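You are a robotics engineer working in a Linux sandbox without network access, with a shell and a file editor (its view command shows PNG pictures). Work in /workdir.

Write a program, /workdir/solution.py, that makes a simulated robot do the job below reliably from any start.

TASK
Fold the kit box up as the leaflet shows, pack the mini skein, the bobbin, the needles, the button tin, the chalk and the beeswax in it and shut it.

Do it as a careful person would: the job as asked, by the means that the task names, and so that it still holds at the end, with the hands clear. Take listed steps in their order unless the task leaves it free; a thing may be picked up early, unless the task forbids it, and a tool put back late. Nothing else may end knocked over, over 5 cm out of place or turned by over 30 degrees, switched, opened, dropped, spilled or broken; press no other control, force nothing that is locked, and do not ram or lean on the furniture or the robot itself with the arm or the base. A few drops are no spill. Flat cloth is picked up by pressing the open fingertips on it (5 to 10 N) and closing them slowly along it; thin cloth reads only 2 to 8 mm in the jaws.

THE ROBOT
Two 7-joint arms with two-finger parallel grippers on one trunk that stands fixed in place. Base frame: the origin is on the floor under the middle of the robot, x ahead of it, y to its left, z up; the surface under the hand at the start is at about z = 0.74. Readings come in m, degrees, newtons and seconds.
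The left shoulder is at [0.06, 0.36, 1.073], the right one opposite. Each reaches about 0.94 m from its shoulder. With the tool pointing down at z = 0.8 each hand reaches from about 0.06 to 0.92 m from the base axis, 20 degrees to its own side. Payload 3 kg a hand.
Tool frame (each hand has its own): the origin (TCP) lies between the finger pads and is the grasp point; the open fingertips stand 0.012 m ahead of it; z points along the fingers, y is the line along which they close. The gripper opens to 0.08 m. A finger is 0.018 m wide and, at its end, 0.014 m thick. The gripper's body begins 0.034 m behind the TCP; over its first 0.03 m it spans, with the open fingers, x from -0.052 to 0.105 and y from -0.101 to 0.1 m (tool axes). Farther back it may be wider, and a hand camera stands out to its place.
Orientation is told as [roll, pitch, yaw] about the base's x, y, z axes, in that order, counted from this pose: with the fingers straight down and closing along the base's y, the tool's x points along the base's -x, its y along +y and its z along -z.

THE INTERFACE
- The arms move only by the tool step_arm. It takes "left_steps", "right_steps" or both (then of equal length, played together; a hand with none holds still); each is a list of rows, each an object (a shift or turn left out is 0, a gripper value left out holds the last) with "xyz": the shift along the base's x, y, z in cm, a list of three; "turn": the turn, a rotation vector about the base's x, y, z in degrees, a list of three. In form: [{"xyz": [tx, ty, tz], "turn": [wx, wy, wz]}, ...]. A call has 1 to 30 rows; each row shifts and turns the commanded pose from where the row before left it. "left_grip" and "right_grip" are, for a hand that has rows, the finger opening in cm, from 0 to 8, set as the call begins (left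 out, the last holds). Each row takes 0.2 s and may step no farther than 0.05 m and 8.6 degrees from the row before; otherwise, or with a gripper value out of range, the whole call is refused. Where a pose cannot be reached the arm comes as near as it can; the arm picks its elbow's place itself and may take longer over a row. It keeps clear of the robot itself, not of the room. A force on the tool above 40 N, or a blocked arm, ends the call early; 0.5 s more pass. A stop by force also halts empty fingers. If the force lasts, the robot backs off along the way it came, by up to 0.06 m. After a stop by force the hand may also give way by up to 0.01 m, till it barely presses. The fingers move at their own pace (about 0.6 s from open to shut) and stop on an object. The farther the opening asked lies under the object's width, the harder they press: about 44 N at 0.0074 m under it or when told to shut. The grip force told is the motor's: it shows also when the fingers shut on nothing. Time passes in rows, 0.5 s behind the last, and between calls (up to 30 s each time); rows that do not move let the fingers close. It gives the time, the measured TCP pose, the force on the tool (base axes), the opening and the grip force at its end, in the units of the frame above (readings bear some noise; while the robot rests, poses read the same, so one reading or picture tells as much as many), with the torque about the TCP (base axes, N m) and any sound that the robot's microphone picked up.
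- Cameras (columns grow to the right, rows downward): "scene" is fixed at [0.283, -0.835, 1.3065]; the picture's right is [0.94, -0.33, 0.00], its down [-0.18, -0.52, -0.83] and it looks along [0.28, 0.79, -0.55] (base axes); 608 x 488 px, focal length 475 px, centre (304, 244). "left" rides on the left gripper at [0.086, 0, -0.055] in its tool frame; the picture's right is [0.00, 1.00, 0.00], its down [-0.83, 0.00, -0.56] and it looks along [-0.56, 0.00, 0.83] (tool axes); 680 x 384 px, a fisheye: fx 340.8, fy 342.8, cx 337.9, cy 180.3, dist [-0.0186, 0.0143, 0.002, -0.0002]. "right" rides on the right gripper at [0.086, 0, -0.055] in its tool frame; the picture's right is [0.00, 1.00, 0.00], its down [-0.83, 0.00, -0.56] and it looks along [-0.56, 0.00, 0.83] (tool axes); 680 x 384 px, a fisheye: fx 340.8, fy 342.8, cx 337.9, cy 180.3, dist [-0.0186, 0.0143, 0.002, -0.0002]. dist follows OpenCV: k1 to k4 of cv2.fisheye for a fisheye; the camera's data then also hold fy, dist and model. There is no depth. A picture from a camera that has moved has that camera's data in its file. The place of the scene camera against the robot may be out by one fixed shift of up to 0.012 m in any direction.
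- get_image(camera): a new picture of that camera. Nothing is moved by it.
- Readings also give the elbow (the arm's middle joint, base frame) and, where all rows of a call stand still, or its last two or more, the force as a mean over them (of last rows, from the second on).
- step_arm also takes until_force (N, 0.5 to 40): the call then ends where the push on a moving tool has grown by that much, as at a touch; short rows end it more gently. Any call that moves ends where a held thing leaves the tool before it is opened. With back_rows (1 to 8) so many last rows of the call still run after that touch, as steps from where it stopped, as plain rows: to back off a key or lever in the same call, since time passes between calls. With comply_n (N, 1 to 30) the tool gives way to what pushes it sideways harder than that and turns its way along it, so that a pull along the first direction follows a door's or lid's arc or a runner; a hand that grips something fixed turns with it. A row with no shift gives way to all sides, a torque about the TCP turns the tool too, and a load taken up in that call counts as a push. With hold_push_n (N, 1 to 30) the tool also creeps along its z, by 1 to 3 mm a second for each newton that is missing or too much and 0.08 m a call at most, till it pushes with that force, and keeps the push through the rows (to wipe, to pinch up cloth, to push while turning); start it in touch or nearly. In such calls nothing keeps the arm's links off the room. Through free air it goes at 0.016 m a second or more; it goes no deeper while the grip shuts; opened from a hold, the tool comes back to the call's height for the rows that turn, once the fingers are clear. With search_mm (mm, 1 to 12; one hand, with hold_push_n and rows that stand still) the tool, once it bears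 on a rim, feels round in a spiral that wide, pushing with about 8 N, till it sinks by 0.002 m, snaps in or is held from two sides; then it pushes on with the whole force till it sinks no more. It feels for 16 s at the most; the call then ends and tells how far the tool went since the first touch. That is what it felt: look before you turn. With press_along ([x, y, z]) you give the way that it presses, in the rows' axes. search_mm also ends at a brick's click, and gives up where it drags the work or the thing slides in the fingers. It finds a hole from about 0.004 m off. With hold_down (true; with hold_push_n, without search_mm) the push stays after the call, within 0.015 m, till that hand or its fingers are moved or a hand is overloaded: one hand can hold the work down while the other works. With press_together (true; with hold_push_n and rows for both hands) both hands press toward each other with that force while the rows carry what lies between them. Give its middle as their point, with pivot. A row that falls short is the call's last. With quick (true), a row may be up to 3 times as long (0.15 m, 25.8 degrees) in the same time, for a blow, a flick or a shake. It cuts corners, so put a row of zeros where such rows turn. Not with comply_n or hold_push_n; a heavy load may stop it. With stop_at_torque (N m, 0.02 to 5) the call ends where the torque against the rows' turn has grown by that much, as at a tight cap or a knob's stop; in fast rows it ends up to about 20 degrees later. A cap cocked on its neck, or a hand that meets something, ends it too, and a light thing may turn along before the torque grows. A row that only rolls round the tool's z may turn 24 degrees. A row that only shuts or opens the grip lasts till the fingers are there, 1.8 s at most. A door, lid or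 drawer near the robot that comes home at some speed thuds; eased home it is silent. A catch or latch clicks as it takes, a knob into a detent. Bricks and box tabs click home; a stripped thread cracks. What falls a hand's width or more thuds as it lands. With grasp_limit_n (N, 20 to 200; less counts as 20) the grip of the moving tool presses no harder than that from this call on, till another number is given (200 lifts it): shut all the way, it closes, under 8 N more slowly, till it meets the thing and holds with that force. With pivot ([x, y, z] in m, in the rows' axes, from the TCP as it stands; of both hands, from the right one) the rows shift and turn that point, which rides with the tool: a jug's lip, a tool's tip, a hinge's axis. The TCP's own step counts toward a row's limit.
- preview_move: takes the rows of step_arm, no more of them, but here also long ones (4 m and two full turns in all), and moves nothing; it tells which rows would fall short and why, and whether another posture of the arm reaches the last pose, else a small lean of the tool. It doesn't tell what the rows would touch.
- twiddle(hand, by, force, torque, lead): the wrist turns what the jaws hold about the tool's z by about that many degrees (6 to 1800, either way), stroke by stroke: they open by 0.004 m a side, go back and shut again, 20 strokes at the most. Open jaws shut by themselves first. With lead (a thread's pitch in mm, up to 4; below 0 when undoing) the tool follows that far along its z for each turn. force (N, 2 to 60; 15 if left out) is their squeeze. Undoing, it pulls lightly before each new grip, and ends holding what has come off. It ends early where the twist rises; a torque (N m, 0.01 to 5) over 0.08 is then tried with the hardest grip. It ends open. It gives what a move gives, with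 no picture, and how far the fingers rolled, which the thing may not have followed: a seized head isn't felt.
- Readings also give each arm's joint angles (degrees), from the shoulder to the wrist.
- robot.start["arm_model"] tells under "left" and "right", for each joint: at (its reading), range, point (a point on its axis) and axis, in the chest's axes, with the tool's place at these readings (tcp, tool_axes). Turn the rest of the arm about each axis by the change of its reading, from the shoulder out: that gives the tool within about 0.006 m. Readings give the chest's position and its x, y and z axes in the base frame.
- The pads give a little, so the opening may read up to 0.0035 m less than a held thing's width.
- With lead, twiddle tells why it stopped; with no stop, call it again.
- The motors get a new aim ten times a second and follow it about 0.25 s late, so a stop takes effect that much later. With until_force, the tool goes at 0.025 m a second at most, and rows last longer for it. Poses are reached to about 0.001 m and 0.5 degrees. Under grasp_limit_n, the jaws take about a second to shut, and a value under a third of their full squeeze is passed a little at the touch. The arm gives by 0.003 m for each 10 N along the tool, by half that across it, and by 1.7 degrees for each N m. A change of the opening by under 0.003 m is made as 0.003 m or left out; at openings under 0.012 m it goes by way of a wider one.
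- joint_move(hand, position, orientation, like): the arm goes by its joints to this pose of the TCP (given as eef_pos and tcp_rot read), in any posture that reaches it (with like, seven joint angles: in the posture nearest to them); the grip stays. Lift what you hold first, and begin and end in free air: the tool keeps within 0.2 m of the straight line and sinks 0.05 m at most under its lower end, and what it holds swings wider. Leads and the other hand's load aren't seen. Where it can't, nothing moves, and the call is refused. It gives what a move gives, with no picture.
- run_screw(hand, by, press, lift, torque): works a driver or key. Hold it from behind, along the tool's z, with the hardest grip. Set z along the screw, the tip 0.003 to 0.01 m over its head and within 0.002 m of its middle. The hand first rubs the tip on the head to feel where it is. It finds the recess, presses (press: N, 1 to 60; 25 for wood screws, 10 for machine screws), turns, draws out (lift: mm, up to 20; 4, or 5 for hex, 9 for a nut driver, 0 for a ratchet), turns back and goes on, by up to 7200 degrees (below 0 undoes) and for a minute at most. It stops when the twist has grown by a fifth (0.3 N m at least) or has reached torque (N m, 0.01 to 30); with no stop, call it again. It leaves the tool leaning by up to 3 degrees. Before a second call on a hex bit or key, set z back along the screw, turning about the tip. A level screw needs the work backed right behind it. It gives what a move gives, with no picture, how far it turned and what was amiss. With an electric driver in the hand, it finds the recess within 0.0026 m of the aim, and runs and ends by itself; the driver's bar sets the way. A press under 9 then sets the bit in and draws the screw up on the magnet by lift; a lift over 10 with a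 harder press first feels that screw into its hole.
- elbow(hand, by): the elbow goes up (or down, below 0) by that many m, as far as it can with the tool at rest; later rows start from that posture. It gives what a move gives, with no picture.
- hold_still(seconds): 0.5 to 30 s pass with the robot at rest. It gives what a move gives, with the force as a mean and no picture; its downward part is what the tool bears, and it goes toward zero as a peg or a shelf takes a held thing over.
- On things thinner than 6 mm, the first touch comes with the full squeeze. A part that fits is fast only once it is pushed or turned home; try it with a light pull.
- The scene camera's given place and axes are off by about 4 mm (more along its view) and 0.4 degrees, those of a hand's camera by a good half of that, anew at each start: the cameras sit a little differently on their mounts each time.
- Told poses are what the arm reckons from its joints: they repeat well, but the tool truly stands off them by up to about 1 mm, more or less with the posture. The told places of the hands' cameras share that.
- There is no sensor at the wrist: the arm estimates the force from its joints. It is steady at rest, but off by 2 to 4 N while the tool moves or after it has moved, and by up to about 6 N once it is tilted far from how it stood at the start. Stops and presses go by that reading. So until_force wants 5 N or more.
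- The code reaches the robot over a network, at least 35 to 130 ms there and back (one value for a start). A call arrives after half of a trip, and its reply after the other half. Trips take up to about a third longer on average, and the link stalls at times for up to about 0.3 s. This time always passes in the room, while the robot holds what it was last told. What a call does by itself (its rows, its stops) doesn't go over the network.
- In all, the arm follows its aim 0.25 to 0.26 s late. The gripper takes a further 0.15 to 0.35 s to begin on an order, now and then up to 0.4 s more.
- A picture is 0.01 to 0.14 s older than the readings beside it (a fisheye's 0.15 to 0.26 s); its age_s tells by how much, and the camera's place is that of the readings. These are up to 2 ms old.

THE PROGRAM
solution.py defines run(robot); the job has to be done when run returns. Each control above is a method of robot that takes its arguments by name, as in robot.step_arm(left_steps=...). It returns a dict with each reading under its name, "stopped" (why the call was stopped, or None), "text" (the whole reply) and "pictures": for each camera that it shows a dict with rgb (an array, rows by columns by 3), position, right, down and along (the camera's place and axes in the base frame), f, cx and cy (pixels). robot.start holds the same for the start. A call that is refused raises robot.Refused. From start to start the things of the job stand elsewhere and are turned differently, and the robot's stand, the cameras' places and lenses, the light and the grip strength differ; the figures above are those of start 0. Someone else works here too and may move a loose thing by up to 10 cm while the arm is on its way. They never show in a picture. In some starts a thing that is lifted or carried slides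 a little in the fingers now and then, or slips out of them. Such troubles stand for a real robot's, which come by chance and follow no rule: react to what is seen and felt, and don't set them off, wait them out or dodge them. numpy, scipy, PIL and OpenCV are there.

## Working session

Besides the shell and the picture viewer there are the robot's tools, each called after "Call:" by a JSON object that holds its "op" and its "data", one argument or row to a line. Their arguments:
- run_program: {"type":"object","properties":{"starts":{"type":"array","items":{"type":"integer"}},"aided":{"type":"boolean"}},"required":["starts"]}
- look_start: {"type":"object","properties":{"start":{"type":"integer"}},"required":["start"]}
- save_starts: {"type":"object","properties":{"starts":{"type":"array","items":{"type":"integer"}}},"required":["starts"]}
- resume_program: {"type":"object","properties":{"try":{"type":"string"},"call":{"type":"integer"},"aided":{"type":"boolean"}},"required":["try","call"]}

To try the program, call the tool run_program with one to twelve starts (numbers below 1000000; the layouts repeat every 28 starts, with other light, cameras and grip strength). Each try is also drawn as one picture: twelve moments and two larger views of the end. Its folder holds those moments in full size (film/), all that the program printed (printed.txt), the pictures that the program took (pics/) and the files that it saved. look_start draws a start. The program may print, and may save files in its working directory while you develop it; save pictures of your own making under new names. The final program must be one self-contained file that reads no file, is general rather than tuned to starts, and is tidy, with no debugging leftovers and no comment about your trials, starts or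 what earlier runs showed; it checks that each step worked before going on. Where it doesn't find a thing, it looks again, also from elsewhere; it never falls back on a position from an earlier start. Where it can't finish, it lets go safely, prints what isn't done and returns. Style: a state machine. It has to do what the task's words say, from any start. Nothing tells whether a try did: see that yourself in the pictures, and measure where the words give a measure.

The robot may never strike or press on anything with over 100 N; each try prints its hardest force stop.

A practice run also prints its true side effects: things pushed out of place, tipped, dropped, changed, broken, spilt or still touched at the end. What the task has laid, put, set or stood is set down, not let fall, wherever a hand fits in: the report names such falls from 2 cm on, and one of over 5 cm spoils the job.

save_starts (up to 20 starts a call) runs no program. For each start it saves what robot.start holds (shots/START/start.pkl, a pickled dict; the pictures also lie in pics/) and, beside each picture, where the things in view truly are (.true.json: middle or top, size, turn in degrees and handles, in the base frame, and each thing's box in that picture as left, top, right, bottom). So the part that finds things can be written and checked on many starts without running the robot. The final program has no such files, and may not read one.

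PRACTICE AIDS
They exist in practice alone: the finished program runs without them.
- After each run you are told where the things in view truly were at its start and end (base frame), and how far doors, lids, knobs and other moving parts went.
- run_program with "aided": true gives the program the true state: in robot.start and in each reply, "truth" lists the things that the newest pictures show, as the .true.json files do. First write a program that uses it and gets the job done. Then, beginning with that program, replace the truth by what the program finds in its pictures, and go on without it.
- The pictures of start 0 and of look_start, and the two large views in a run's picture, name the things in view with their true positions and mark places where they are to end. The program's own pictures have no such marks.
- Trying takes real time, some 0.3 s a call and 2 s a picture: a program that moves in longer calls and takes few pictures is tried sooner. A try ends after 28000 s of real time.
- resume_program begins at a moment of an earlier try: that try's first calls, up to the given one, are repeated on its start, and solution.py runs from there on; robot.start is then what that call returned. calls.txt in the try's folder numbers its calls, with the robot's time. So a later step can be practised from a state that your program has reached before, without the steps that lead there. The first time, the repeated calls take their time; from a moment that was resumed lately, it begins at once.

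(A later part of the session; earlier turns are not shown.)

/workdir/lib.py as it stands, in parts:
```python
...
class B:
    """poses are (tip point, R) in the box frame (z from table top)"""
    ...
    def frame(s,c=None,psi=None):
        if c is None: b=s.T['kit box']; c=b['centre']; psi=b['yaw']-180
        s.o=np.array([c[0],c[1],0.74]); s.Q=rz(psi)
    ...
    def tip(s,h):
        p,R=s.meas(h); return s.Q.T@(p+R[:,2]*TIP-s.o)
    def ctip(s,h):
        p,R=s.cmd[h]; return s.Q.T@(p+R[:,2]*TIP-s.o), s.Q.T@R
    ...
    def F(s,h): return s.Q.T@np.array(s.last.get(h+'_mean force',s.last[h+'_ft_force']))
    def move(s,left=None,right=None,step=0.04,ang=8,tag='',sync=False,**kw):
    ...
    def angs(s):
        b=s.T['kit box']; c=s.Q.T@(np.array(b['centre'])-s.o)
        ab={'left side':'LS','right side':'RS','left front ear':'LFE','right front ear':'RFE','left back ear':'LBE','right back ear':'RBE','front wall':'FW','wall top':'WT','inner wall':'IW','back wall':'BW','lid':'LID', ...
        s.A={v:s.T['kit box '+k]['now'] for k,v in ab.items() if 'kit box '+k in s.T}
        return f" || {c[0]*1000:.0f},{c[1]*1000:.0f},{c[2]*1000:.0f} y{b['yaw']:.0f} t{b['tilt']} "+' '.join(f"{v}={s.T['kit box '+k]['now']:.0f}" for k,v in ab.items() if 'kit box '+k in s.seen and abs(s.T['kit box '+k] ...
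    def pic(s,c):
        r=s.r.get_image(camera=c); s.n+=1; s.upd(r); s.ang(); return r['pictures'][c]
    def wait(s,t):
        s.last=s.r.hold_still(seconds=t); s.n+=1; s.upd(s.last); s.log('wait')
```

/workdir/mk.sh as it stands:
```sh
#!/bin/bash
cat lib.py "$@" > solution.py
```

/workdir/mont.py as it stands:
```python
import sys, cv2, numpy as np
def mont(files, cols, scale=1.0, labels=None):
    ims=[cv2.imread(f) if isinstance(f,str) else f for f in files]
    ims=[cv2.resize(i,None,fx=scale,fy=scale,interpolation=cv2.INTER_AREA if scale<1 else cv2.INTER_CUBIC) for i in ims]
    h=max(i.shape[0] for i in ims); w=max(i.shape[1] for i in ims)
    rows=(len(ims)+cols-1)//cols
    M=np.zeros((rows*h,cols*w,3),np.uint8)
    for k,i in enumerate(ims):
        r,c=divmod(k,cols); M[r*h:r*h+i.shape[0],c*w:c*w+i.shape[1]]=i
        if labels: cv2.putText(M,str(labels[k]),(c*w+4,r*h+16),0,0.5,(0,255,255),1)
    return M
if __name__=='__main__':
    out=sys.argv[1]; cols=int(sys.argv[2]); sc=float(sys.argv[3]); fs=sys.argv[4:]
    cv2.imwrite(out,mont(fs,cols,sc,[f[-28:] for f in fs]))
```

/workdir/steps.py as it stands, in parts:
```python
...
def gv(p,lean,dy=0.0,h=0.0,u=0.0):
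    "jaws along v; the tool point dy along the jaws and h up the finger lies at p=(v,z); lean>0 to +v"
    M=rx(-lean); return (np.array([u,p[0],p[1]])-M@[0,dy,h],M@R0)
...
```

Call:
{"op": "resume_program", "data": {
  "try": "029_start5",
  "call": 62,
  "aided": true
}}

```text
start 5: the program ran to its end; ended at 239 s after 12 calls; force stops 0; side effects: kit inner is still touched; kit right side is still touched; picture: runs/030_start5/film.png
truly, at the start (base frame, m): kit box middle [0.52, -0.049, 0.741], turned -178.0 degrees; mini skein middle [0.419, 0.186, 0.75], turned 85.0 degrees; kit box inside top [0.52, -0.051, 0.743], turned -178.0 degrees; bobbin middle [0.54, 0.451, 0.75], turned 163.0 degrees; needles middle [0.577, 0.351, 0.748], turned 84.0 degrees; button tin middle [0.641, 0.221, 0.749], turned 156.0 degrees; chalk middle [0.461, 0.264, 0.748], turned 158.0 degrees; beeswax middle [0.628, 0.452, 0.748], turned 153.0 degrees; kit box front wall middle [0.516, 0.084, 0.741], turned to -0.0 degrees (shut 90.0, open 0.0); kit box wall top middle [0.516, 0.114, 0.741], turned to -0.0 degrees (shut 90.0, open 0.0); kit box inner wall middle [0.515, 0.143, 0.741], turned to 0.0 degrees (shut 90.0, open 0.0); kit box left front ear middle [0.644, 0.087, 0.741], turned to -0.0 degrees (shut 90.0, open 0.0); kit box left side middle [0.648, -0.046, 0.741], turned to 0.0 degrees (shut 90.0, open 0.0); kit box right front ear middle [0.389, 0.08, 0.741], turned to -0.0 degrees (shut 90.0, open 0.0); kit box right side middle [0.392, -0.053, 0.741], turned to 0.0 degrees (shut 90.0, open 0.0); kit box back wall middle [0.524, -0.182, 0.741], turned to -0.0 degrees (shut 90.0, open 0.0)
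truly, at the end (base frame, m): kit box middle [0.526, -0.061, 0.742], turned -178.0 degrees; mini skein middle [0.419, 0.186, 0.75], turned 85.0 degrees; kit box inside top [0.526, -0.062, 0.743], turned -178.0 degrees; needles middle [0.577, 0.351, 0.748], turned 84.0 degrees; button tin middle [0.641, 0.221, 0.749], turned 156.0 degrees; kit box wall top middle [0.522, 0.045, 0.798], turned to 8.9 degrees (shut 90.0, open 0.0); kit box inner wall middle [0.523, 0.023, 0.788], turned to 112.4 degrees (shut 90.0, open 0.0); kit box front wall middle [0.522, 0.046, 0.768], turned to 90.0 degrees (shut 90.0, open 0.0); kit box right back ear middle [0.429, -0.197, 0.768], turned to -1.0 degrees (shut 90.0, open 0.0); kit box right front ear middle [0.45, 0.04, 0.768], turned to 89.7 degrees (shut 90.0, open 0.0); kit box right side middle [0.424, -0.064, 0.768], turned to 90.0 degrees (shut 90.0, open 0.0); kit box left front ear middle [0.598, 0.045, 0.772], turned to 90.0 degrees (shut 90.0, open 0.0); kit box back wall middle [0.531, -0.194, 0.742], turned to -0.2 degrees (shut 90.0, open 0.0); kit box left side middle [0.631, -0.057, 0.768], turned to 82.7 degrees (shut 90.0, open 0.0); kit box right lid wing middle [0.417, -0.33, 0.742], turned to 1.2 degrees (shut 90.0, open 0.0); kit box left back ear middle [0.636, -0.189, 0.768], turned to -0.3 degrees (shut 90.0, open 0.0)
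truly, parts that move: kit box front wall turns from 90 (shut) to 0 (open) degrees: -0 at the start, -0.1 to 90.8 on the way, 90 at the end; kit box wall top turns from 90 (shut) to 0 (open) degrees: -0 at the start, -0 to 13.2 on the way, 8.9 at the end; kit box inner wall turns from 90 (shut) to 0 (open) degrees: 0 at the start, 0 to 112.4 on the way, 112.4 at the end; kit box left front ear turns from 90 (shut) to 0 (open) degrees: -0 at the start, -0 to 92.1 on the way, 90 at the end; kit box left side turns from 90 (shut) to 0 (open) degrees: 0 at the start, 0 to 82.7 on the way, 82.7 at the end; kit box right front ear turns from 90 (shut) to 0 (open) degrees: -0 at the start, -0 to 92.1 on the way, 89.7 at the end; kit box right side turns from 90 (shut) to 0 (open) degrees: 0 at the start, 0 to 90.1 on the way, 90 at the end; kit box back wall turns from 90 (shut) to 0 (open) degrees: -0 at the start, -0.2 to 1.3 on the way, -0.2 at the end
#1 wait L -0.0,88.0,46.5 F-2.0,-2.5,8.3 w40.0 R -0.3,-199.8,98.0 F0.6,-2.1,-0.2 w79.5 || 2,-8,1 y-178 t0 RS=81 LFE=91 RFE=91 FW=90 WT=10 IW=102
{'LS': None, 'RS': 81.2, 'LFE': 91.1, 'RFE': 91.1, 'FW': 90.5, 'WT': 10.0, 'IW': 101.9}
#2  L 0.1,88.1,45.1 F-1.4,-1.4,10.0 w40.0 || 2,-8,1 y-178 t0 RS=82 LFE=91 RFE=91 FW=91 WT=10 IW=104
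{'LS': None, 'RS': 81.5, 'LFE': 91.0, 'RFE': 91.0, 'FW': 90.6, 'WT': 10.0, 'IW': 103.9}
#3 wait L -0.0,88.2,43.5 F-0.5,-1.8,7.6 w40.0 R -0.3,-199.8,98.0 F0.5,-2.1,-0.2 w79.5 || 2,-8,1 y-178 t0 RS=82 LFE=91 RFE=91 FW=91 WT=10 IW=106
{'LS': None, 'RS': 82.0, 'LFE': 91.0, 'RFE': 91.0, 'FW': 90.6, 'WT': 10.1, 'IW': 106.4}
     || 2,-8,1 y-178 t0 RS=82 LFE=91 RFE=91 FW=91 WT=10 IW=106
#5  R -106.1,-80.9,29.8 F0,-1,1 w39.5 || 2,-7,1 y-178 t0 RS=82 LFE=90 RFE=90 RBE=-1 FW=90 WT=9 IW=108
#6  R -100.1,-80.6,29.7 F-0.1,-0.6,0.3 w2.5 || 2,-7,2 y-178 t0 RS=90 LFE=90 RFE=90 RBE=-1 FW=90 WT=8 IW=109
{'LS': None, 'RS': 90.1, 'LFE': 89.5, 'RFE': 89.6, 'FW': 89.6, 'WT': 8.4, 'IW': 109.0}
#7 wait L -0.5,88.4,43.0 F-1.5,-2.8,5.4 w40.0 R -100.0,-80.5,29.7 F0.2,-0.6,0.3 w2.5 || 2,-7,2 y-178 t0 RS=90 LFE=90 RFE=90 RBE=-1 FW=90 WT=8 IW=109
{'LS': None, 'RS': 90.0, 'LFE': 89.5, 'RFE': 89.6, 'FW': 89.5, 'WT': 8.4, 'IW': 109.0}
#8  L -0.5,88.0,40.9 F-1.6,-1.9,7.2 w40.0 || 2,-7,2 y-178 t0 RS=90 LFE=90 RFE=90 RBE=-1 FW=90 WT=9 IW=111
{'LS': None, 'RS': 90.0, 'LFE': 90.0, 'RFE': 89.6, 'FW': 90.0, 'WT': 8.8, 'IW': 110.9}
#9 wait L -0.6,88.2,40.2 F-1.3,-1.7,6.1 w40.0 R -100.1,-80.6,29.7 F0.1,-0.9,0.4 w2.5 || 2,-7,2 y-178 t0 RS=90 LFE=90 RFE=90 RBE=-1 FW=90 WT=9 IW=112
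{'LS': None, 'RS': 90.1, 'LFE': 90.0, 'RFE': 89.7, 'FW': 90.0, 'WT': 8.9, 'IW': 112.4}
     || 2,-7,2 y-178 t0 RS=90 LFE=90 RFE=90 RBE=-1 FW=90 WT=9 IW=112
     || 2,-7,2 y-178 t0 LS=83 RS=90 LFE=90 RFE=90 RBE=-1 FW=90 WT=9 IW=112 RW=1
     || 2,-7,2 y-178 t0 LS=83 RS=90 LFE=90 RFE=90 RBE=-1 FW=90 WT=9 IW=112 RW=1
```

```bash
cd /workdir && python3 mont.py v/a.png 2 1 $(ls runs/030_start5/pics/*.png | tail -3) && cat > e.py <<'E'
def main(robot):
    b=B(robot); b.frame([0.526,-0.061],2); b.strict=False; b.log=lambda *a:b.angs()
    def pr(): print(b.tip('left').round(4),b.F('left').round(0),b.last['stopped'],{k:b.A.get(k) for k in ('LS','RS','LFE','RFE','FW','WT','IW')})
    p,R=b.ctip('left')
    for k in range(1,13):
        b.move(left=[(p+[0,0,-0.004*k],R)]*3,step=0.001); pr(); b.wait(8); pr()
        if b.last['left_ft_force'][2]>28 or b.tip('left')[2]<0.02: break
    b.pic('left');b.pic('scene')
E
./mk.sh steps.py e.py; tail -2 runs/030_start5/calls.txt
```

```text
73 238.4 s get_image
74 238.5 s get_image
```

View /workdir/v/a.png

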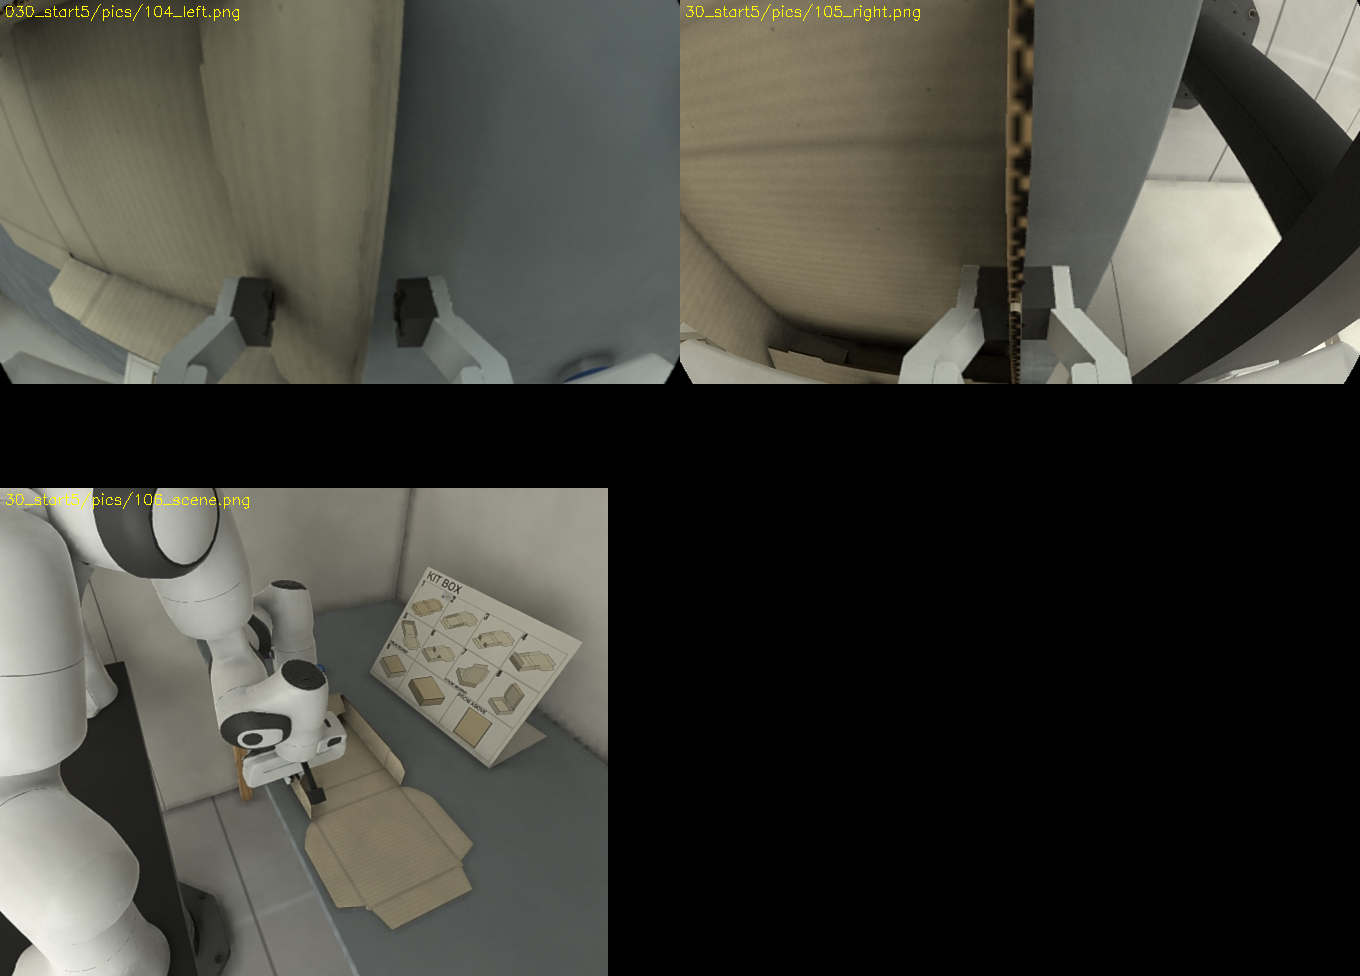

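Call:
{"op": "resume_program", "data": {
  "try": "030_start5",
  "call": 74,
  "aided": true
}}

```text
start 5: the program ran to its end; ended at 291 s after 12 calls; force stops 0; side effects: kit inner is still touched; kit right side is still touched; picture: runs/031_start5/film.png
truly, at the start (base frame, m): kit box middle [0.52, -0.049, 0.741], turned -178.0 degrees; mini skein middle [0.419, 0.186, 0.75], turned 85.0 degrees; kit box inside top [0.52, -0.051, 0.743], turned -178.0 degrees; bobbin middle [0.54, 0.451, 0.75], turned 163.0 degrees; needles middle [0.577, 0.351, 0.748], turned 84.0 degrees; button tin middle [0.641, 0.221, 0.749], turned 156.0 degrees; chalk middle [0.461, 0.264, 0.748], turned 158.0 degrees; beeswax middle [0.628, 0.452, 0.748], turned 153.0 degrees; kit box front wall middle [0.516, 0.084, 0.741], turned to -0.0 degrees (shut 90.0, open 0.0); kit box wall top middle [0.516, 0.114, 0.741], turned to -0.0 degrees (shut 90.0, open 0.0); kit box inner wall middle [0.515, 0.143, 0.741], turned to 0.0 degrees (shut 90.0, open 0.0); kit box left front ear middle [0.644, 0.087, 0.741], turned to -0.0 degrees (shut 90.0, open 0.0); kit box left side middle [0.648, -0.046, 0.741], turned to 0.0 degrees (shut 90.0, open 0.0); kit box right front ear middle [0.389, 0.08, 0.741], turned to -0.0 degrees (shut 90.0, open 0.0); kit box right side middle [0.392, -0.053, 0.741], turned to 0.0 degrees (shut 90.0, open 0.0); kit box back wall middle [0.524, -0.182, 0.741], turned to -0.0 degrees (shut 90.0, open 0.0)
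truly, at the end (base frame, m): kit box middle [0.526, -0.06, 0.742], turned -178.0 degrees; mini skein middle [0.419, 0.186, 0.75], turned 85.0 degrees; kit box inside top [0.526, -0.062, 0.743], turned -178.0 degrees; button tin middle [0.641, 0.221, 0.749], turned 156.0 degrees; kit box front wall middle [0.521, 0.046, 0.768], turned to 90.4 degrees (shut 90.0, open 0.0); kit box inner wall middle [0.522, 0.029, 0.78], turned to 130.7 degrees (shut 90.0, open 0.0); kit box wall top middle [0.521, 0.045, 0.798], turned to 11.5 degrees (shut 90.0, open 0.0); kit box right back ear middle [0.429, -0.197, 0.768], turned to -1.0 degrees (shut 90.0, open 0.0); kit box right front ear middle [0.449, 0.04, 0.768], turned to 90.0 degrees (shut 90.0, open 0.0); kit box left front ear middle [0.595, 0.046, 0.77], turned to 89.9 degrees (shut 90.0, open 0.0); kit box right side middle [0.424, -0.064, 0.768], turned to 90.1 degrees (shut 90.0, open 0.0); kit box back wall middle [0.531, -0.193, 0.742], turned to -0.0 degrees (shut 90.0, open 0.0); kit box left side middle [0.628, -0.056, 0.768], turned to 86.6 degrees (shut 90.0, open 0.0); kit box right lid wing middle [0.418, -0.33, 0.742], turned to 1.1 degrees (shut 90.0, open 0.0); kit box left back ear middle [0.634, -0.188, 0.768], turned to -0.3 degrees (shut 90.0, open 0.0); kit box lid middle [0.536, -0.321, 0.741], turned to 0.0 degrees (shut 90.0, open 0.0)
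truly, parts that move: kit box front wall turns from 90 (shut) to 0 (open) degrees: -0 at the start, -0 to 90.6 on the way, 90.4 at the end; kit box wall top turns from 90 (shut) to 0 (open) degrees: -0 at the start, -0 to 11.5 on the way, 11.5 at the end; kit box inner wall turns from 90 (shut) to 0 (open) degrees: 0 at the start, 0 to 130.7 on the way, 130.7 at the end; kit box left front ear turns from 90 (shut) to 0 (open) degrees: -0 at the start, -0 to 91.2 on the way, 89.9 at the end; kit box left side turns from 90 (shut) to 0 (open) degrees: 0 at the start, 0 to 86.6 on the way, 86.6 at the end; kit box right front ear turns from 90 (shut) to 0 (open) degrees: -0 at the start, -0 to 91.3 on the way, 90 at the end; kit box right side turns from 90 (shut) to 0 (open) degrees: 0 at the start, 0 to 90.1 on the way, 90.1 at the end; kit box back wall turns from 90 (shut) to 0 (open) degrees: -0 at the start, -0.2 to -0 on the way, -0 at the end
[-0.0018  0.0958  0.0371] [-3. -2.  8.] None {'LS': 83.1, 'RS': 90.0, 'LFE': 89.6, 'RFE': 89.7, 'FW': 89.8, 'WT': 10.0, 'IW': 115.4}
[-0.0024  0.0955  0.0357] [-2. -1.  6.] None {'LS': 83.7, 'RS': 90.0, 'LFE': 89.6, 'RFE': 89.6, 'FW': 89.7, 'WT': 10.0, 'IW': 117.2}
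[-0.0021  0.0953  0.0325] [-1. -3.  8.] None {'LS': 84.0, 'RS': 90.0, 'LFE': 89.6, 'RFE': 89.6, 'FW': 89.9, 'WT': 10.5, 'IW': 120.0}
[-0.0023  0.0957  0.0315] [-1. -3.  6.] None {'LS': 84.6, 'RS': 90.0, 'LFE': 89.6, 'RFE': 89.6, 'FW': 89.8, 'WT': 10.5, 'IW': 121.8}
[-0.0023  0.0955  0.0286] [-1. -4.  7.] None {'LS': 84.9, 'RS': 90.0, 'LFE': 89.6, 'RFE': 89.6, 'FW': 89.9, 'WT': 10.9, 'IW': 123.9}
[-0.0024  0.0959  0.0277] [-1. -3.  6.] None {'LS': 85.4, 'RS': 90.0, 'LFE': 89.6, 'RFE': 89.6, 'FW': 90.0, 'WT': 10.6, 'IW': 125.8}
[-0.0026  0.0952  0.0245] [-1. -4.  6.] None {'LS': 85.6, 'RS': 90.0, 'LFE': 89.9, 'RFE': 89.9, 'FW': 90.4, 'WT': 10.4, 'IW': 127.9}
[-0.0027  0.0956  0.0236] [-1. -3.  5.] None {'LS': 86.0, 'RS': 90.0, 'LFE': 89.8, 'RFE': 89.9, 'FW': 90.3, 'WT': 10.4, 'IW': 128.8}
[-0.0021  0.0953  0.0205] [-1. -3.  7.] None {'LS': 86.2, 'RS': 90.0, 'LFE': 89.9, 'RFE': 90.0, 'FW': 90.4, 'WT': 11.5, 'IW': 129.8}
[-0.0026  0.0956  0.0199] [-1. -3.  6.] None {'LS': 86.6, 'RS': 90.1, 'LFE': 89.9, 'RFE': 90.0, 'FW': 90.4, 'WT': 11.5, 'IW': 130.6}
     || 0,1,2 y-178 t0 LS=87 RS=90 LFE=90 RFE=90 RBE=-1 FW=90 WT=12 IW=131 LW=1 RW=1
     || 0,1,2 y-178 t0 LS=87 RS=90 LFE=90 RFE=90 RBE=-1 FW=90 WT=12 IW=131 LW=1 RW=1
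```

```bash
cd /workdir
cat > e.py <<'E'
def main(robot):
    b=B(robot); b.frame([0.526,-0.060],2); b.strict=False
    for w in (3.5,3,2.5,2,1.6,1.2):
        b.move(left=[gv((0.108,0.02),0,w/200)]*8,left_grip=w,step=0.003); print(b.last['left_gripper_force'],end=' ')
    b.move(left=[gv((0.108,0.02),0,0.005)]*8,left_grip=0,step=0.003); print(b.last['text'][-300:])
    b.wait(3)
    b.move(left=[gv((0.103,0.018),0)]*3+[gv((0.103,0.1),0)],left_grip=4,tag='free')
    b.move(right=[b.ctip('right')]*3+[(b.ctip('right')[0]+[0,0,0.08],b.ctip('right')[1])],right_grip=4)
    b.pic('left');b.pic('scene')
E
./mk.sh steps.py e.py; tail -1 runs/031_start5/calls.txt
```

```text
86 291.2 s get_image
```

Call:
{"op": "resume_program", "data": {
  "try": "031_start5",
  "call": 86,
  "aided": true
}}

```text
start 5: the program ran to its end; ended at 315 s after 12 calls; force stops 0; side effects: none; picture: runs/032_start5/film.png
truly, at the start (base frame, m): kit box middle [0.52, -0.049, 0.741], turned -178.0 degrees; mini skein middle [0.419, 0.186, 0.75], turned 85.0 degrees; kit box inside top [0.52, -0.051, 0.743], turned -178.0 degrees; bobbin middle [0.54, 0.451, 0.75], turned 163.0 degrees; needles middle [0.577, 0.351, 0.748], turned 84.0 degrees; button tin middle [0.641, 0.221, 0.749], turned 156.0 degrees; chalk middle [0.461, 0.264, 0.748], turned 158.0 degrees; beeswax middle [0.628, 0.452, 0.748], turned 153.0 degrees; kit box front wall middle [0.516, 0.084, 0.741], turned to -0.0 degrees (shut 90.0, open 0.0); kit box wall top middle [0.516, 0.114, 0.741], turned to -0.0 degrees (shut 90.0, open 0.0); kit box inner wall middle [0.515, 0.143, 0.741], turned to 0.0 degrees (shut 90.0, open 0.0); kit box left front ear middle [0.644, 0.087, 0.741],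 turned to -0.0 degrees (shut 90.0, open 0.0); kit box left side middle [0.648, -0.046, 0.741], turned to 0.0 degrees (shut 90.0, open 0.0); kit box right front ear middle [0.389, 0.08, 0.741], turned to -0.0 degrees (shut 90.0, open 0.0); kit box right side middle [0.392, -0.053, 0.741], turned to 0.0 degrees (shut 90.0, open 0.0); kit box back wall middle [0.524, -0.182, 0.741], turned to -0.0 degrees (shut 90.0, open 0.0)
truly, at the end (base frame, m): kit box middle [0.526, -0.061, 0.742], turned -178.0 degrees; mini skein middle [0.419, 0.186, 0.75], turned 85.0 degrees; kit box inside top [0.526, -0.063, 0.743], turned -178.0 degrees; bobbin middle [0.54, 0.451, 0.75], turned 163.0 degrees; needles middle [0.577, 0.351, 0.748], turned 84.0 degrees; button tin middle [0.641, 0.221, 0.749], turned 156.0 degrees; chalk middle [0.461, 0.264, 0.748], turned 158.0 degrees; beeswax middle [0.628, 0.452, 0.748], turned 153.0 degrees; kit box inner wall middle [0.522, 0.054, 0.798], turned to 79.4 degrees (shut 90.0, open 0.0); kit box wall top middle [0.521, 0.078, 0.787], turned to 30.9 degrees (shut 90.0, open 0.0); kit box front wall middle [0.521, 0.062, 0.763], turned to 52.1 degrees (shut 90.0, open 0.0); kit box right back ear middle [0.424, -0.197, 0.768], turned to -1.0 degrees (shut 90.0, open 0.0); kit box right front ear middle [0.445, 0.039, 0.773], turned to 89.6 degrees (shut 90.0, open 0.0); kit box left front ear middle [0.599, 0.046, 0.773], turned to 86.8 degrees (shut 90.0, open 0.0); kit box right side middle [0.42, -0.065, 0.768], turned to 79.9 degrees (shut 90.0, open 0.0); kit box back wall middle [0.53, -0.194, 0.742], turned to -0.0 degrees (shut 90.0, open 0.0)
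truly, parts that move: kit box front wall turns from 90 (shut) to 0 (open) degrees: -0 at the start, -0 to 90.5 on the way, 52.1 at the end; kit box wall top turns from 90 (shut) to 0 (open) degrees: -0 at the start, -0 to 58 on the way, 30.9 at the end; kit box inner wall turns from 90 (shut) to 0 (open) degrees: 0 at the start, 0 to 132.9 on the way, 79.4 at the end; kit box left front ear turns from 90 (shut) to 0 (open) degrees: -0 at the start, -0 to 90 on the way, 86.8 at the end; kit box left side turns from 90 (shut) to 0 (open) degrees: 0 at the start, 0 to 88.5 on the way, 80.1 at the end; kit box right front ear turns from 90 (shut) to 0 (open) degrees: -0 at the start, -0 to 90.2 on the way, 89.6 at the end; kit box right side turns from 90 (shut) to 0 (open) degrees: 0 at the start, 0 to 90.1 on the way, 79.9 at the end; kit box back wall turns from 90 (shut) to 0 (open) degrees: -0 at the start, -0.2 to 0.2 on the way, -0 at the end
#1  L -0.9,91.3,18.9 F-1.6,-3.0,3.9 w35.6 || -1,1,2 y-177 t0 LS=87 RS=90 LFE=90 RFE=90 RBE=-1 FW=90 WT=10 IW=132 RW=1
1.1 #2  L -1.0,93.0,18.3 F0.0,-4.4,3.4 w32.5 || -1,1,2 y-177 t0 LS=87 RS=90 LFE=90 RFE=90 RBE=-1 FW=90 WT=13 IW=133 RW=1
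11.4 #3  L 0.4,97.2,17.9 F0.5,-2.7,3.1 w19.3 STOP in row 4 (left hand): the held thing left the tool;  || -0,-1,2 y-178 t0 LS=88 RS=90 LFE=90 RFE=90 RBE=-1 FW=90 WT=34 IW=128 RW=1
12.7 #4  L -0.4,97.3,19.5 F-0.9,-4.7,2.6 w21.6 || -1,0,2 y-177 t0 LS=88 RS=90 LFE=90 RFE=90 RBE=-1 FW=90 WT=30 IW=129 RW=1
5.6 #5  L -0.0,99.1,19.8 F-1.9,-3.7,2.3 w16.8 STOP in row 8 (left hand): the held thing left the tool;  || -1,-1,2 y-178 t0 LS=88 RS=90 LFE=90 RFE=90 RBE=-1 FW=90 WT=41 IW=126 RW=1
3.8 #6  L -0.4,101.2,19.7 F-2.0,-3.7,2.9 w13.4 || -1,0,2 y-178 t0 LS=88 RS=90 LFE=90 RFE=90 RBE=-1 FW=90 WT=46 IW=125 RW=1
8.9 #7  L -0.1,102.9,19.6 F-1.8,-1.9,2.7 w8.7 || -1,-1,2 y-178 t0 LS=88 RS=90 LFE=90 RFE=90 RBE=-1 FW=90 WT=57 IW=122 RW=1
oint angles: [31.3, 18.8, 3.7, 148.6, 44.7, 10.3, -101.3]
right_elbow: [0.211, -0.2619, 1.3462]
left joints allow a turn about the tool's z of: [290.0, -70.0]
chest position: [0.0001, 0.0001, 1.0729]
chest axes: [[1.0, 0.0, 0.0], [0.0, 1.0, 0.0], [0.0, 0.0, 1.0]]
stops so far: 1, the hardest at 44 N
#8 wait L -0.1,102.9,19.6 F-1.7,-1.4,2.6 w8.7 R -102.0,-74.7,30.0 F-1.0,-1.7,0.8 w2.8 || -1,-1,2 y-178 t0 LS=88 RS=90 LFE=90 RFE=90 RBE=-1 FW=90 WT=58 IW=121 RW=1
#9 free L 0.1,103.0,99.9 F-1,-3,2 w39.8 || -0,-1,2 y-178 t0 LS=80 RS=90 LFE=87 RFE=90 RBE=-1 FW=52 WT=31 IW=79 RW=1
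#10  R -102.0,-74.8,109.6 F0,-2,-1 w39.5 || -0,-1,2 y-178 t0 LS=80 RS=80 LFE=87 RFE=90 RBE=-1 FW=52 WT=31 IW=79 RW=1
     || -0,-1,2 y-178 t0 RS=80 LFE=87 RFE=90 RBE=-1 FW=52 WT=31 IW=79
     || -0,-1,2 y-178 t0 RS=80 LFE=87 RFE=90 RBE=-1 FW=52 WT=31 IW=79
```

```bash
cd /workdir && cat > e.py <<'E'
def main(robot):
    b=B(robot); b.frame([0.5255,-0.061],2); b.strict=False
    def snd(): print([l for l in b.last['text'].split('\n') if 'sound' in l or 'click' in l], [k for k in b.last if 'sound' in k])
    b.move(left=[gv((0.108,0.019),0,0.006)]*6,left_grip=1.2,step=0.003)
    for z in (0.014,0.011,0.008,0.005,0.002):
        b.move(left=[gv((0.108,z),0,0.006)]*4,step=0.001); snd()
        if b.F('left')[2]>27: break
    b.move(left=[gv((0.108,z),0,0.005)]*8,left_grip=0,step=0.003); snd()
    b.wait(3)
    b.move(left=[gv((0.103,z),0)]*3+[gv((0.103,0.1),0)],left_grip=4,tag='free')
    b.move(right=[b.ctip('right')]*3+[(b.ctip('right')[0]+[0,0,0.08],b.ctip('right')[1])],right_grip=4)
    b.pic('left');b.pic('scene')
E
./mk.sh steps.py e.py; tail -6 runs/032_start5/calls.txt
```

```text
93 306.7 s step_arm
94 310.4 s hold_still
95 312.2 s step_arm
96 314.2 s step_arm
97 314.3 s get_image
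98 314.5 s get_image
```

Call:
{"op": "resume_program", "data": {
  "try": "032_start5",
  "call": 93,
  "aided": true
}}

```text
start 5: the program ran to its end; ended at 329 s after 12 calls; force stops 0; side effects: none; picture: runs/033_start5/film.png
truly, at the start (base frame, m): kit box middle [0.52, -0.049, 0.741], turned -178.0 degrees; mini skein middle [0.419, 0.186, 0.75], turned 85.0 degrees; kit box inside top [0.52, -0.051, 0.743], turned -178.0 degrees; bobbin middle [0.54, 0.451, 0.75], turned 163.0 degrees; needles middle [0.577, 0.351, 0.748], turned 84.0 degrees; button tin middle [0.641, 0.221, 0.749], turned 156.0 degrees; chalk middle [0.461, 0.264, 0.748], turned 158.0 degrees; beeswax middle [0.628, 0.452, 0.748], turned 153.0 degrees; kit box front wall middle [0.516, 0.084, 0.741], turned to -0.0 degrees (shut 90.0, open 0.0); kit box wall top middle [0.516, 0.114, 0.741], turned to -0.0 degrees (shut 90.0, open 0.0); kit box inner wall middle [0.515, 0.143, 0.741], turned to 0.0 degrees (shut 90.0, open 0.0); kit box left front ear middle [0.644, 0.087, 0.741], turned to -0.0 degrees (shut 90.0, open 0.0); kit box left side middle [0.648, -0.046, 0.741], turned to 0.0 degrees (shut 90.0, open 0.0); kit box right front ear middle [0.389, 0.08, 0.741], turned to -0.0 degrees (shut 90.0, open 0.0); kit box right side middle [0.392, -0.053, 0.741], turned to 0.0 degrees (shut 90.0, open 0.0); kit box back wall middle [0.524, -0.182, 0.741], turned to -0.0 degrees (shut 90.0, open 0.0)
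truly, at the end (base frame, m): kit box middle [0.526, -0.061, 0.742], turned -178.0 degrees; mini skein middle [0.419, 0.186, 0.75], turned 85.0 degrees; kit box inside top [0.526, -0.063, 0.743], turned -178.0 degrees; bobbin middle [0.54, 0.451, 0.75], turned 163.0 degrees; needles middle [0.577, 0.351, 0.748], turned 84.0 degrees; button tin middle [0.641, 0.221, 0.749], turned 156.0 degrees; chalk middle [0.461, 0.264, 0.748], turned 158.0 degrees; beeswax middle [0.628, 0.452, 0.748], turned 153.0 degrees; kit box inner wall middle [0.522, 0.054, 0.798], turned to 79.3 degrees (shut 90.0, open 0.0); kit box wall top middle [0.521, 0.078, 0.787], turned to 31.8 degrees (shut 90.0, open 0.0); kit box front wall middle [0.521, 0.062, 0.763], turned to 52.1 degrees (shut 90.0, open 0.0); kit box right back ear middle [0.424, -0.197, 0.768], turned to -0.9 degrees (shut 90.0, open 0.0); kit box right front ear middle [0.445, 0.04, 0.773], turned to 89.6 degrees (shut 90.0, open 0.0); kit box left front ear middle [0.599, 0.046, 0.773], turned to 87.0 degrees (shut 90.0, open 0.0); kit box right side middle [0.42, -0.065, 0.768], turned to 79.9 degrees (shut 90.0, open 0.0); kit box back wall middle [0.53, -0.194, 0.742], turned to -0.0 degrees (shut 90.0, open 0.0)
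truly, parts that move: kit box front wall turns from 90 (shut) to 0 (open) degrees: -0 at the start, -0 to 90.5 on the way, 52.1 at the end; kit box wall top turns from 90 (shut) to 0 (open) degrees: -0 at the start, -0 to 60 on the way, 31.8 at the end; kit box inner wall turns from 90 (shut) to 0 (open) degrees: 0 at the start, 0 to 132.9 on the way, 79.3 at the end; kit box left front ear turns from 90 (shut) to 0 (open) degrees: -0 at the start, -0 to 90 on the way, 87 at the end; kit box left side turns from 90 (shut) to 0 (open) degrees: 0 at the start, 0 to 88.5 on the way, 80.2 at the end; kit box right front ear turns from 90 (shut) to 0 (open) degrees: -0 at the start, -0 to 90.2 on the way, 89.6 at the end; kit box right side turns from 90 (shut) to 0 (open) degrees: 0 at the start, 0 to 90.2 on the way, 79.9 at the end; kit box back wall turns from 90 (shut) to 0 (open) degrees: -0 at the start, -0.4 to 0.2 on the way, -0 at the end
#1  L 0.5,101.5,20.4 F-0.8,-0.7,2.5 w12.9 || -0,0,2 y-178 t0 LS=88 RS=90 LFE=90 RFE=90 RBE=-1 FW=90 WT=49 IW=123 RW=1
#2  L 0.7,101.8,17.2 F-0.8,-0.8,6.0 w12.6 || -0,0,2 y-178 t0 LS=88 RS=90 LFE=90 RFE=90 RBE=-1 FW=90 WT=51 IW=123 RW=1
[] []
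#3  L 0.8,101.7,14.4 F-0.4,-0.7,6.3 w12.6 || -0,0,2 y-178 t0 LS=88 RS=90 LFE=90 RFE=90 RBE=-1 FW=90 WT=51 IW=122 RW=1
[] []
#4  L 1.0,101.9,13.1 F0.2,0.5,10.6 w12.6 || -0,0,2 y-178 t0 LS=88 RS=90 LFE=90 RFE=90 RBE=-1 FW=90 WT=52 IW=122 RW=1
[] []
#5  L 1.2,101.9,12.8 F-2.9,2.4,17.4 w12.6 || -0,0,2 y-178 t0 LS=88 RS=90 LFE=90 RFE=90 RBE=-1 FW=90 WT=53 IW=121 RW=1
[] []
#6  L 1.3,101.8,12.7 F-6.0,4.1,24.8 w12.9 || -0,0,2 y-178 t0 LS=88 RS=90 LFE=90 RFE=90 RBE=-1 FW=90 WT=54 IW=120 RW=1
[] []
#7  L 1.8,102.8,12.4 F-5.2,3.5,23.8 w8.7 || -1,-1,2 y-178 t0 LS=88 RS=90 LFE=90 RFE=90 RBE=-1 FW=90 WT=59 IW=120 RW=1
[] []
#8 wait L 2.0,102.5,12.2 F-4.5,3.4,23.4 w8.7 R -101.7,-74.1,30.2 F-0.2,-3.5,0.6 w2.5 || -1,-1,2 y-178 t0 LS=88 RS=90 LFE=90 RFE=90 RBE=-1 FW=90 WT=60 IW=120 RW=1
#9 free L -0.1,102.8,100.6 F-1,-0,1 w39.8 || 0,-0,2 y-178 t0 LS=80 RS=90 LFE=87 RFE=90 RBE=-1 FW=52 WT=32 IW=79 RW=1
#10  R -102.0,-74.5,109.8 F0,-2,0 w39.8 || 0,-0,2 y-178 t0 LS=80 RS=80 LFE=87 RFE=90 RBE=-1 FW=52 WT=32 IW=79 RW=1
     || 0,-0,2 y-178 t0 RS=80 LFE=87 RFE=90 RBE=-1 FW=52 WT=32 IW=79
     || 0,-0,2 y-178 t0 RS=80 LFE=87 RFE=90 RBE=-1 FW=52 WT=32 IW=79
```

```bash
cd /workdir && cat > e.py <<'E'
def main(robot):
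    b=B(robot); b.frame([0.5255,-0.061],2); b.strict=False
    def log(tag,W=None):
        b.angs(); print(tag,(b.tip('left')*1000).round(1),b.F('left').round(0),round(b.last['left_gripper_width']*1000,1),round(b.last['left_gripper_force']),(b.last['stopped'] or '')[-30:],'click' in b.last['text'],*[f"{k}={b.A.get(k)}" for k in ('LS','FW','WT','IW')])
    b.log=log
    def G(z,w,v=0.108,l=0): return gv((v,z),l,w/200,u=-0.002)
    z=0.002
    b.move(left=[G(0.002,1.2),G(-0.001,1.2),G(-0.001,1.2),G(-0.001,1.2)],step=0.001,tag='more'); b.wait(20)
    z=-0.001
    for v in (0.105,0.102,0.108,0.111,0.114,0.108):
        b.move(left=[G(z,1.2,v)]*5,step=0.001,tag=f'v{v}')
    b.move(left=[G(z,1.0)]*10,left_grip=0,grasp_limit_n=20,tag='g20'); b.wait(10)
    for v in (0.104,0.100,0.108,0.112,0.116,0.108):
        b.move(left=[G(z,1.0,v)]*5,step=0.001,tag=f'v{v}')
    b.pic('right')
E
./mk.sh steps.py e.py; sed -n 99,100p runs/033_start5/calls.txt
```

```text
99 318.1 s step_arm
100 320.5 s step_arm
```

Call:
{"op": "resume_program", "data": {
  "try": "033_start5",
  "call": 99,
  "aided": true
}}

```text
start 5: the program ran to its end; ended at 387 s after 17 calls; force stops 1, the hardest at 40 N; side effects: kit front is still touched; kit inner is still touched; kit right side is still touched; kit roll is still touched; picture: runs/034_start5/film.png
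truly, at the start (base frame, m): kit box middle [0.52, -0.049, 0.741], turned -178.0 degrees; mini skein middle [0.419, 0.186, 0.75], turned 85.0 degrees; kit box inside top [0.52, -0.051, 0.743], turned -178.0 degrees; bobbin middle [0.54, 0.451, 0.75], turned 163.0 degrees; needles middle [0.577, 0.351, 0.748], turned 84.0 degrees; button tin middle [0.641, 0.221, 0.749], turned 156.0 degrees; chalk middle [0.461, 0.264, 0.748], turned 158.0 degrees; beeswax middle [0.628, 0.452, 0.748], turned 153.0 degrees; kit box front wall middle [0.516, 0.084, 0.741], turned to -0.0 degrees (shut 90.0, open 0.0); kit box wall top middle [0.516, 0.114, 0.741], turned to -0.0 degrees (shut 90.0, open 0.0); kit box inner wall middle [0.515, 0.143, 0.741], turned to 0.0 degrees (shut 90.0, open 0.0); kit box left front ear middle [0.644, 0.087, 0.741], turned to -0.0 degrees (shut 90.0, open 0.0); kit box left side middle [0.648, -0.046, 0.741], turned to 0.0 degrees (shut 90.0, open 0.0); kit box right front ear middle [0.389, 0.08, 0.741], turned to -0.0 degrees (shut 90.0, open 0.0); kit box right side middle [0.392, -0.053, 0.741], turned to 0.0 degrees (shut 90.0, open 0.0); kit box back wall middle [0.524, -0.182, 0.741], turned to -0.0 degrees (shut 90.0, open 0.0)
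truly, at the end (base frame, m): kit box middle [0.526, -0.061, 0.742], turned -178.0 degrees; mini skein middle [0.419, 0.186, 0.75], turned 85.0 degrees; kit box inside top [0.526, -0.062, 0.743], turned -178.0 degrees; needles middle [0.577, 0.351, 0.748], turned 84.0 degrees; button tin middle [0.641, 0.221, 0.749], turned 156.0 degrees; chalk middle [0.461, 0.264, 0.748], turned 158.0 degrees; beeswax middle [0.628, 0.452, 0.748], turned 153.0 degrees; kit box front wall middle [0.522, 0.046, 0.768], turned to 90.0 degrees (shut 90.0, open 0.0); kit box inner wall middle [0.522, 0.039, 0.77], turned to 100.2 degrees (shut 90.0, open 0.0); kit box wall top middle [0.522, 0.042, 0.795], turned to 80.2 degrees (shut 90.0, open 0.0); kit box right back ear middle [0.428, -0.197, 0.768], turned to -0.9 degrees (shut 90.0, open 0.0); kit box left front ear middle [0.595, 0.045, 0.769], turned to 90.0 degrees (shut 90.0, open 0.0); kit box right front ear middle [0.45, 0.04, 0.768], turned to 89.6 degrees (shut 90.0, open 0.0); kit box right side middle [0.424, -0.064, 0.768], turned to 89.9 degrees (shut 90.0, open 0.0); kit box back wall middle [0.53, -0.194, 0.742], turned to -0.3 degrees (shut 90.0, open 0.0); kit box left side middle [0.628, -0.057, 0.768], turned to 88.8 degrees (shut 90.0, open 0.0)
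truly, parts that move: kit box front wall turns from 90 (shut) to 0 (open) degrees: -0 at the start, -0 to 90.5 on the way, 90 at the end; kit box wall top turns from 90 (shut) to 0 (open) degrees: -0 at the start, -0 to 80.2 on the way, 80.2 at the end; kit box inner wall turns from 90 (shut) to 0 (open) degrees: 0 at the start, 0 to 123.4 on the way, 100.2 at the end; kit box left front ear turns from 90 (shut) to 0 (open) degrees: -0 at the start, -0 to 90 on the way, 90 at the end; kit box left side turns from 90 (shut) to 0 (open) degrees: 0 at the start, 0 to 88.8 on the way, 88.8 at the end; kit box right front ear turns from 90 (shut) to 0 (open) degrees: -0 at the start, -0 to 90 on the way, 89.6 at the end; kit box right side turns from 90 (shut) to 0 (open) degrees: 0 at the start, 0 to 90.3 on the way, 89.9 at the end; kit box back wall turns from 90 (shut) to 0 (open) degrees: -0 at the start, -0.6 to -0 on the way, -0.3 at the end
more [  1.8 100.9  12.5] [-2. -1.  6.] 12.3 2 d pose is now the measured one False LS=87.9 FW=90.2 WT=58.5 IW=116.9
wait [  2.1 101.   12.5] [-2. -1.  6.] 12.3 3  False LS=87.9 FW=90.2 WT=58.3 IW=116.9
v0.105 [  2.2 100.3  11.1] [-3.  6. 33.] 14.0 8  False LS=88.3 FW=90.4 WT=68.7 IW=105.3
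v0.102 [  2.2 100.   11. ] [-4. 11. 35.] 14.0 8  False LS=88.3 FW=90.5 WT=69.4 IW=104.5
v0.108 [  2.2 100.5  10.9] [-3.  0. 32.] 13.7 6  False LS=88.3 FW=89.5 WT=70.6 IW=103.7
v0.111 [  2.2 100.6  10.9] [-1. -6. 30.] 13.4 6  False LS=88.3 FW=89.5 WT=70.7 IW=103.7
v0.114 [  2.1 100.7  11.2] [ -0. -13.  28.] 13.4 6  False LS=88.3 FW=89.5 WT=70.7 IW=103.8
v0.108 [  2.1 100.6  11.2] [-2.  2. 32.] 13.4 6  False LS=88.3 FW=89.5 WT=70.6 IW=103.9
g20 [  2.3 101.1  11.3] [-3.  0. 32.] 12.3 19  False LS=88.2 FW=89.6 WT=69.9 IW=105.8
wait [  2.5 102.3  11.1] [-2.  2. 32.] 9.0 20  False LS=88.4 FW=90.0 WT=71.3 IW=108.8
v0.104 [  2.5 102.1  10.9] [-3. 10. 34.] 9.2 21  False LS=88.5 FW=90.4 WT=73.0 IW=107.1
v0.1 [  3.4 100.3  10.6] [-2. 15. 33.] 9.2 21  False LS=88.6 FW=90.5 WT=74.6 IW=105.6
v0.108 [  3.4 100.6  10.4] [ 1. -2. 28.] 9.2 21  False LS=88.7 FW=89.9 WT=77.0 IW=103.4
v0.112 [  2.8 102.2  10.4] [ 2. -7. 27.] 9.2 21  False LS=88.7 FW=89.7 WT=78.4 IW=101.9
v0.116 [  2.4 103.6  10.3] [  1. -12.  26.] 9.2 21  False LS=88.7 FW=89.7 WT=79.5 IW=100.9
v0.108 [  2.4 103.4  10.2] [-2.  4. 30.] 9.2 21  True LS=88.8 FW=90.0 WT=80.2 IW=100.2
     || 0,-0,2 y-178 t0 LS=89 RS=90 LFE=90 RFE=90 RBE=-1 FW=90 WT=80 IW=100
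```

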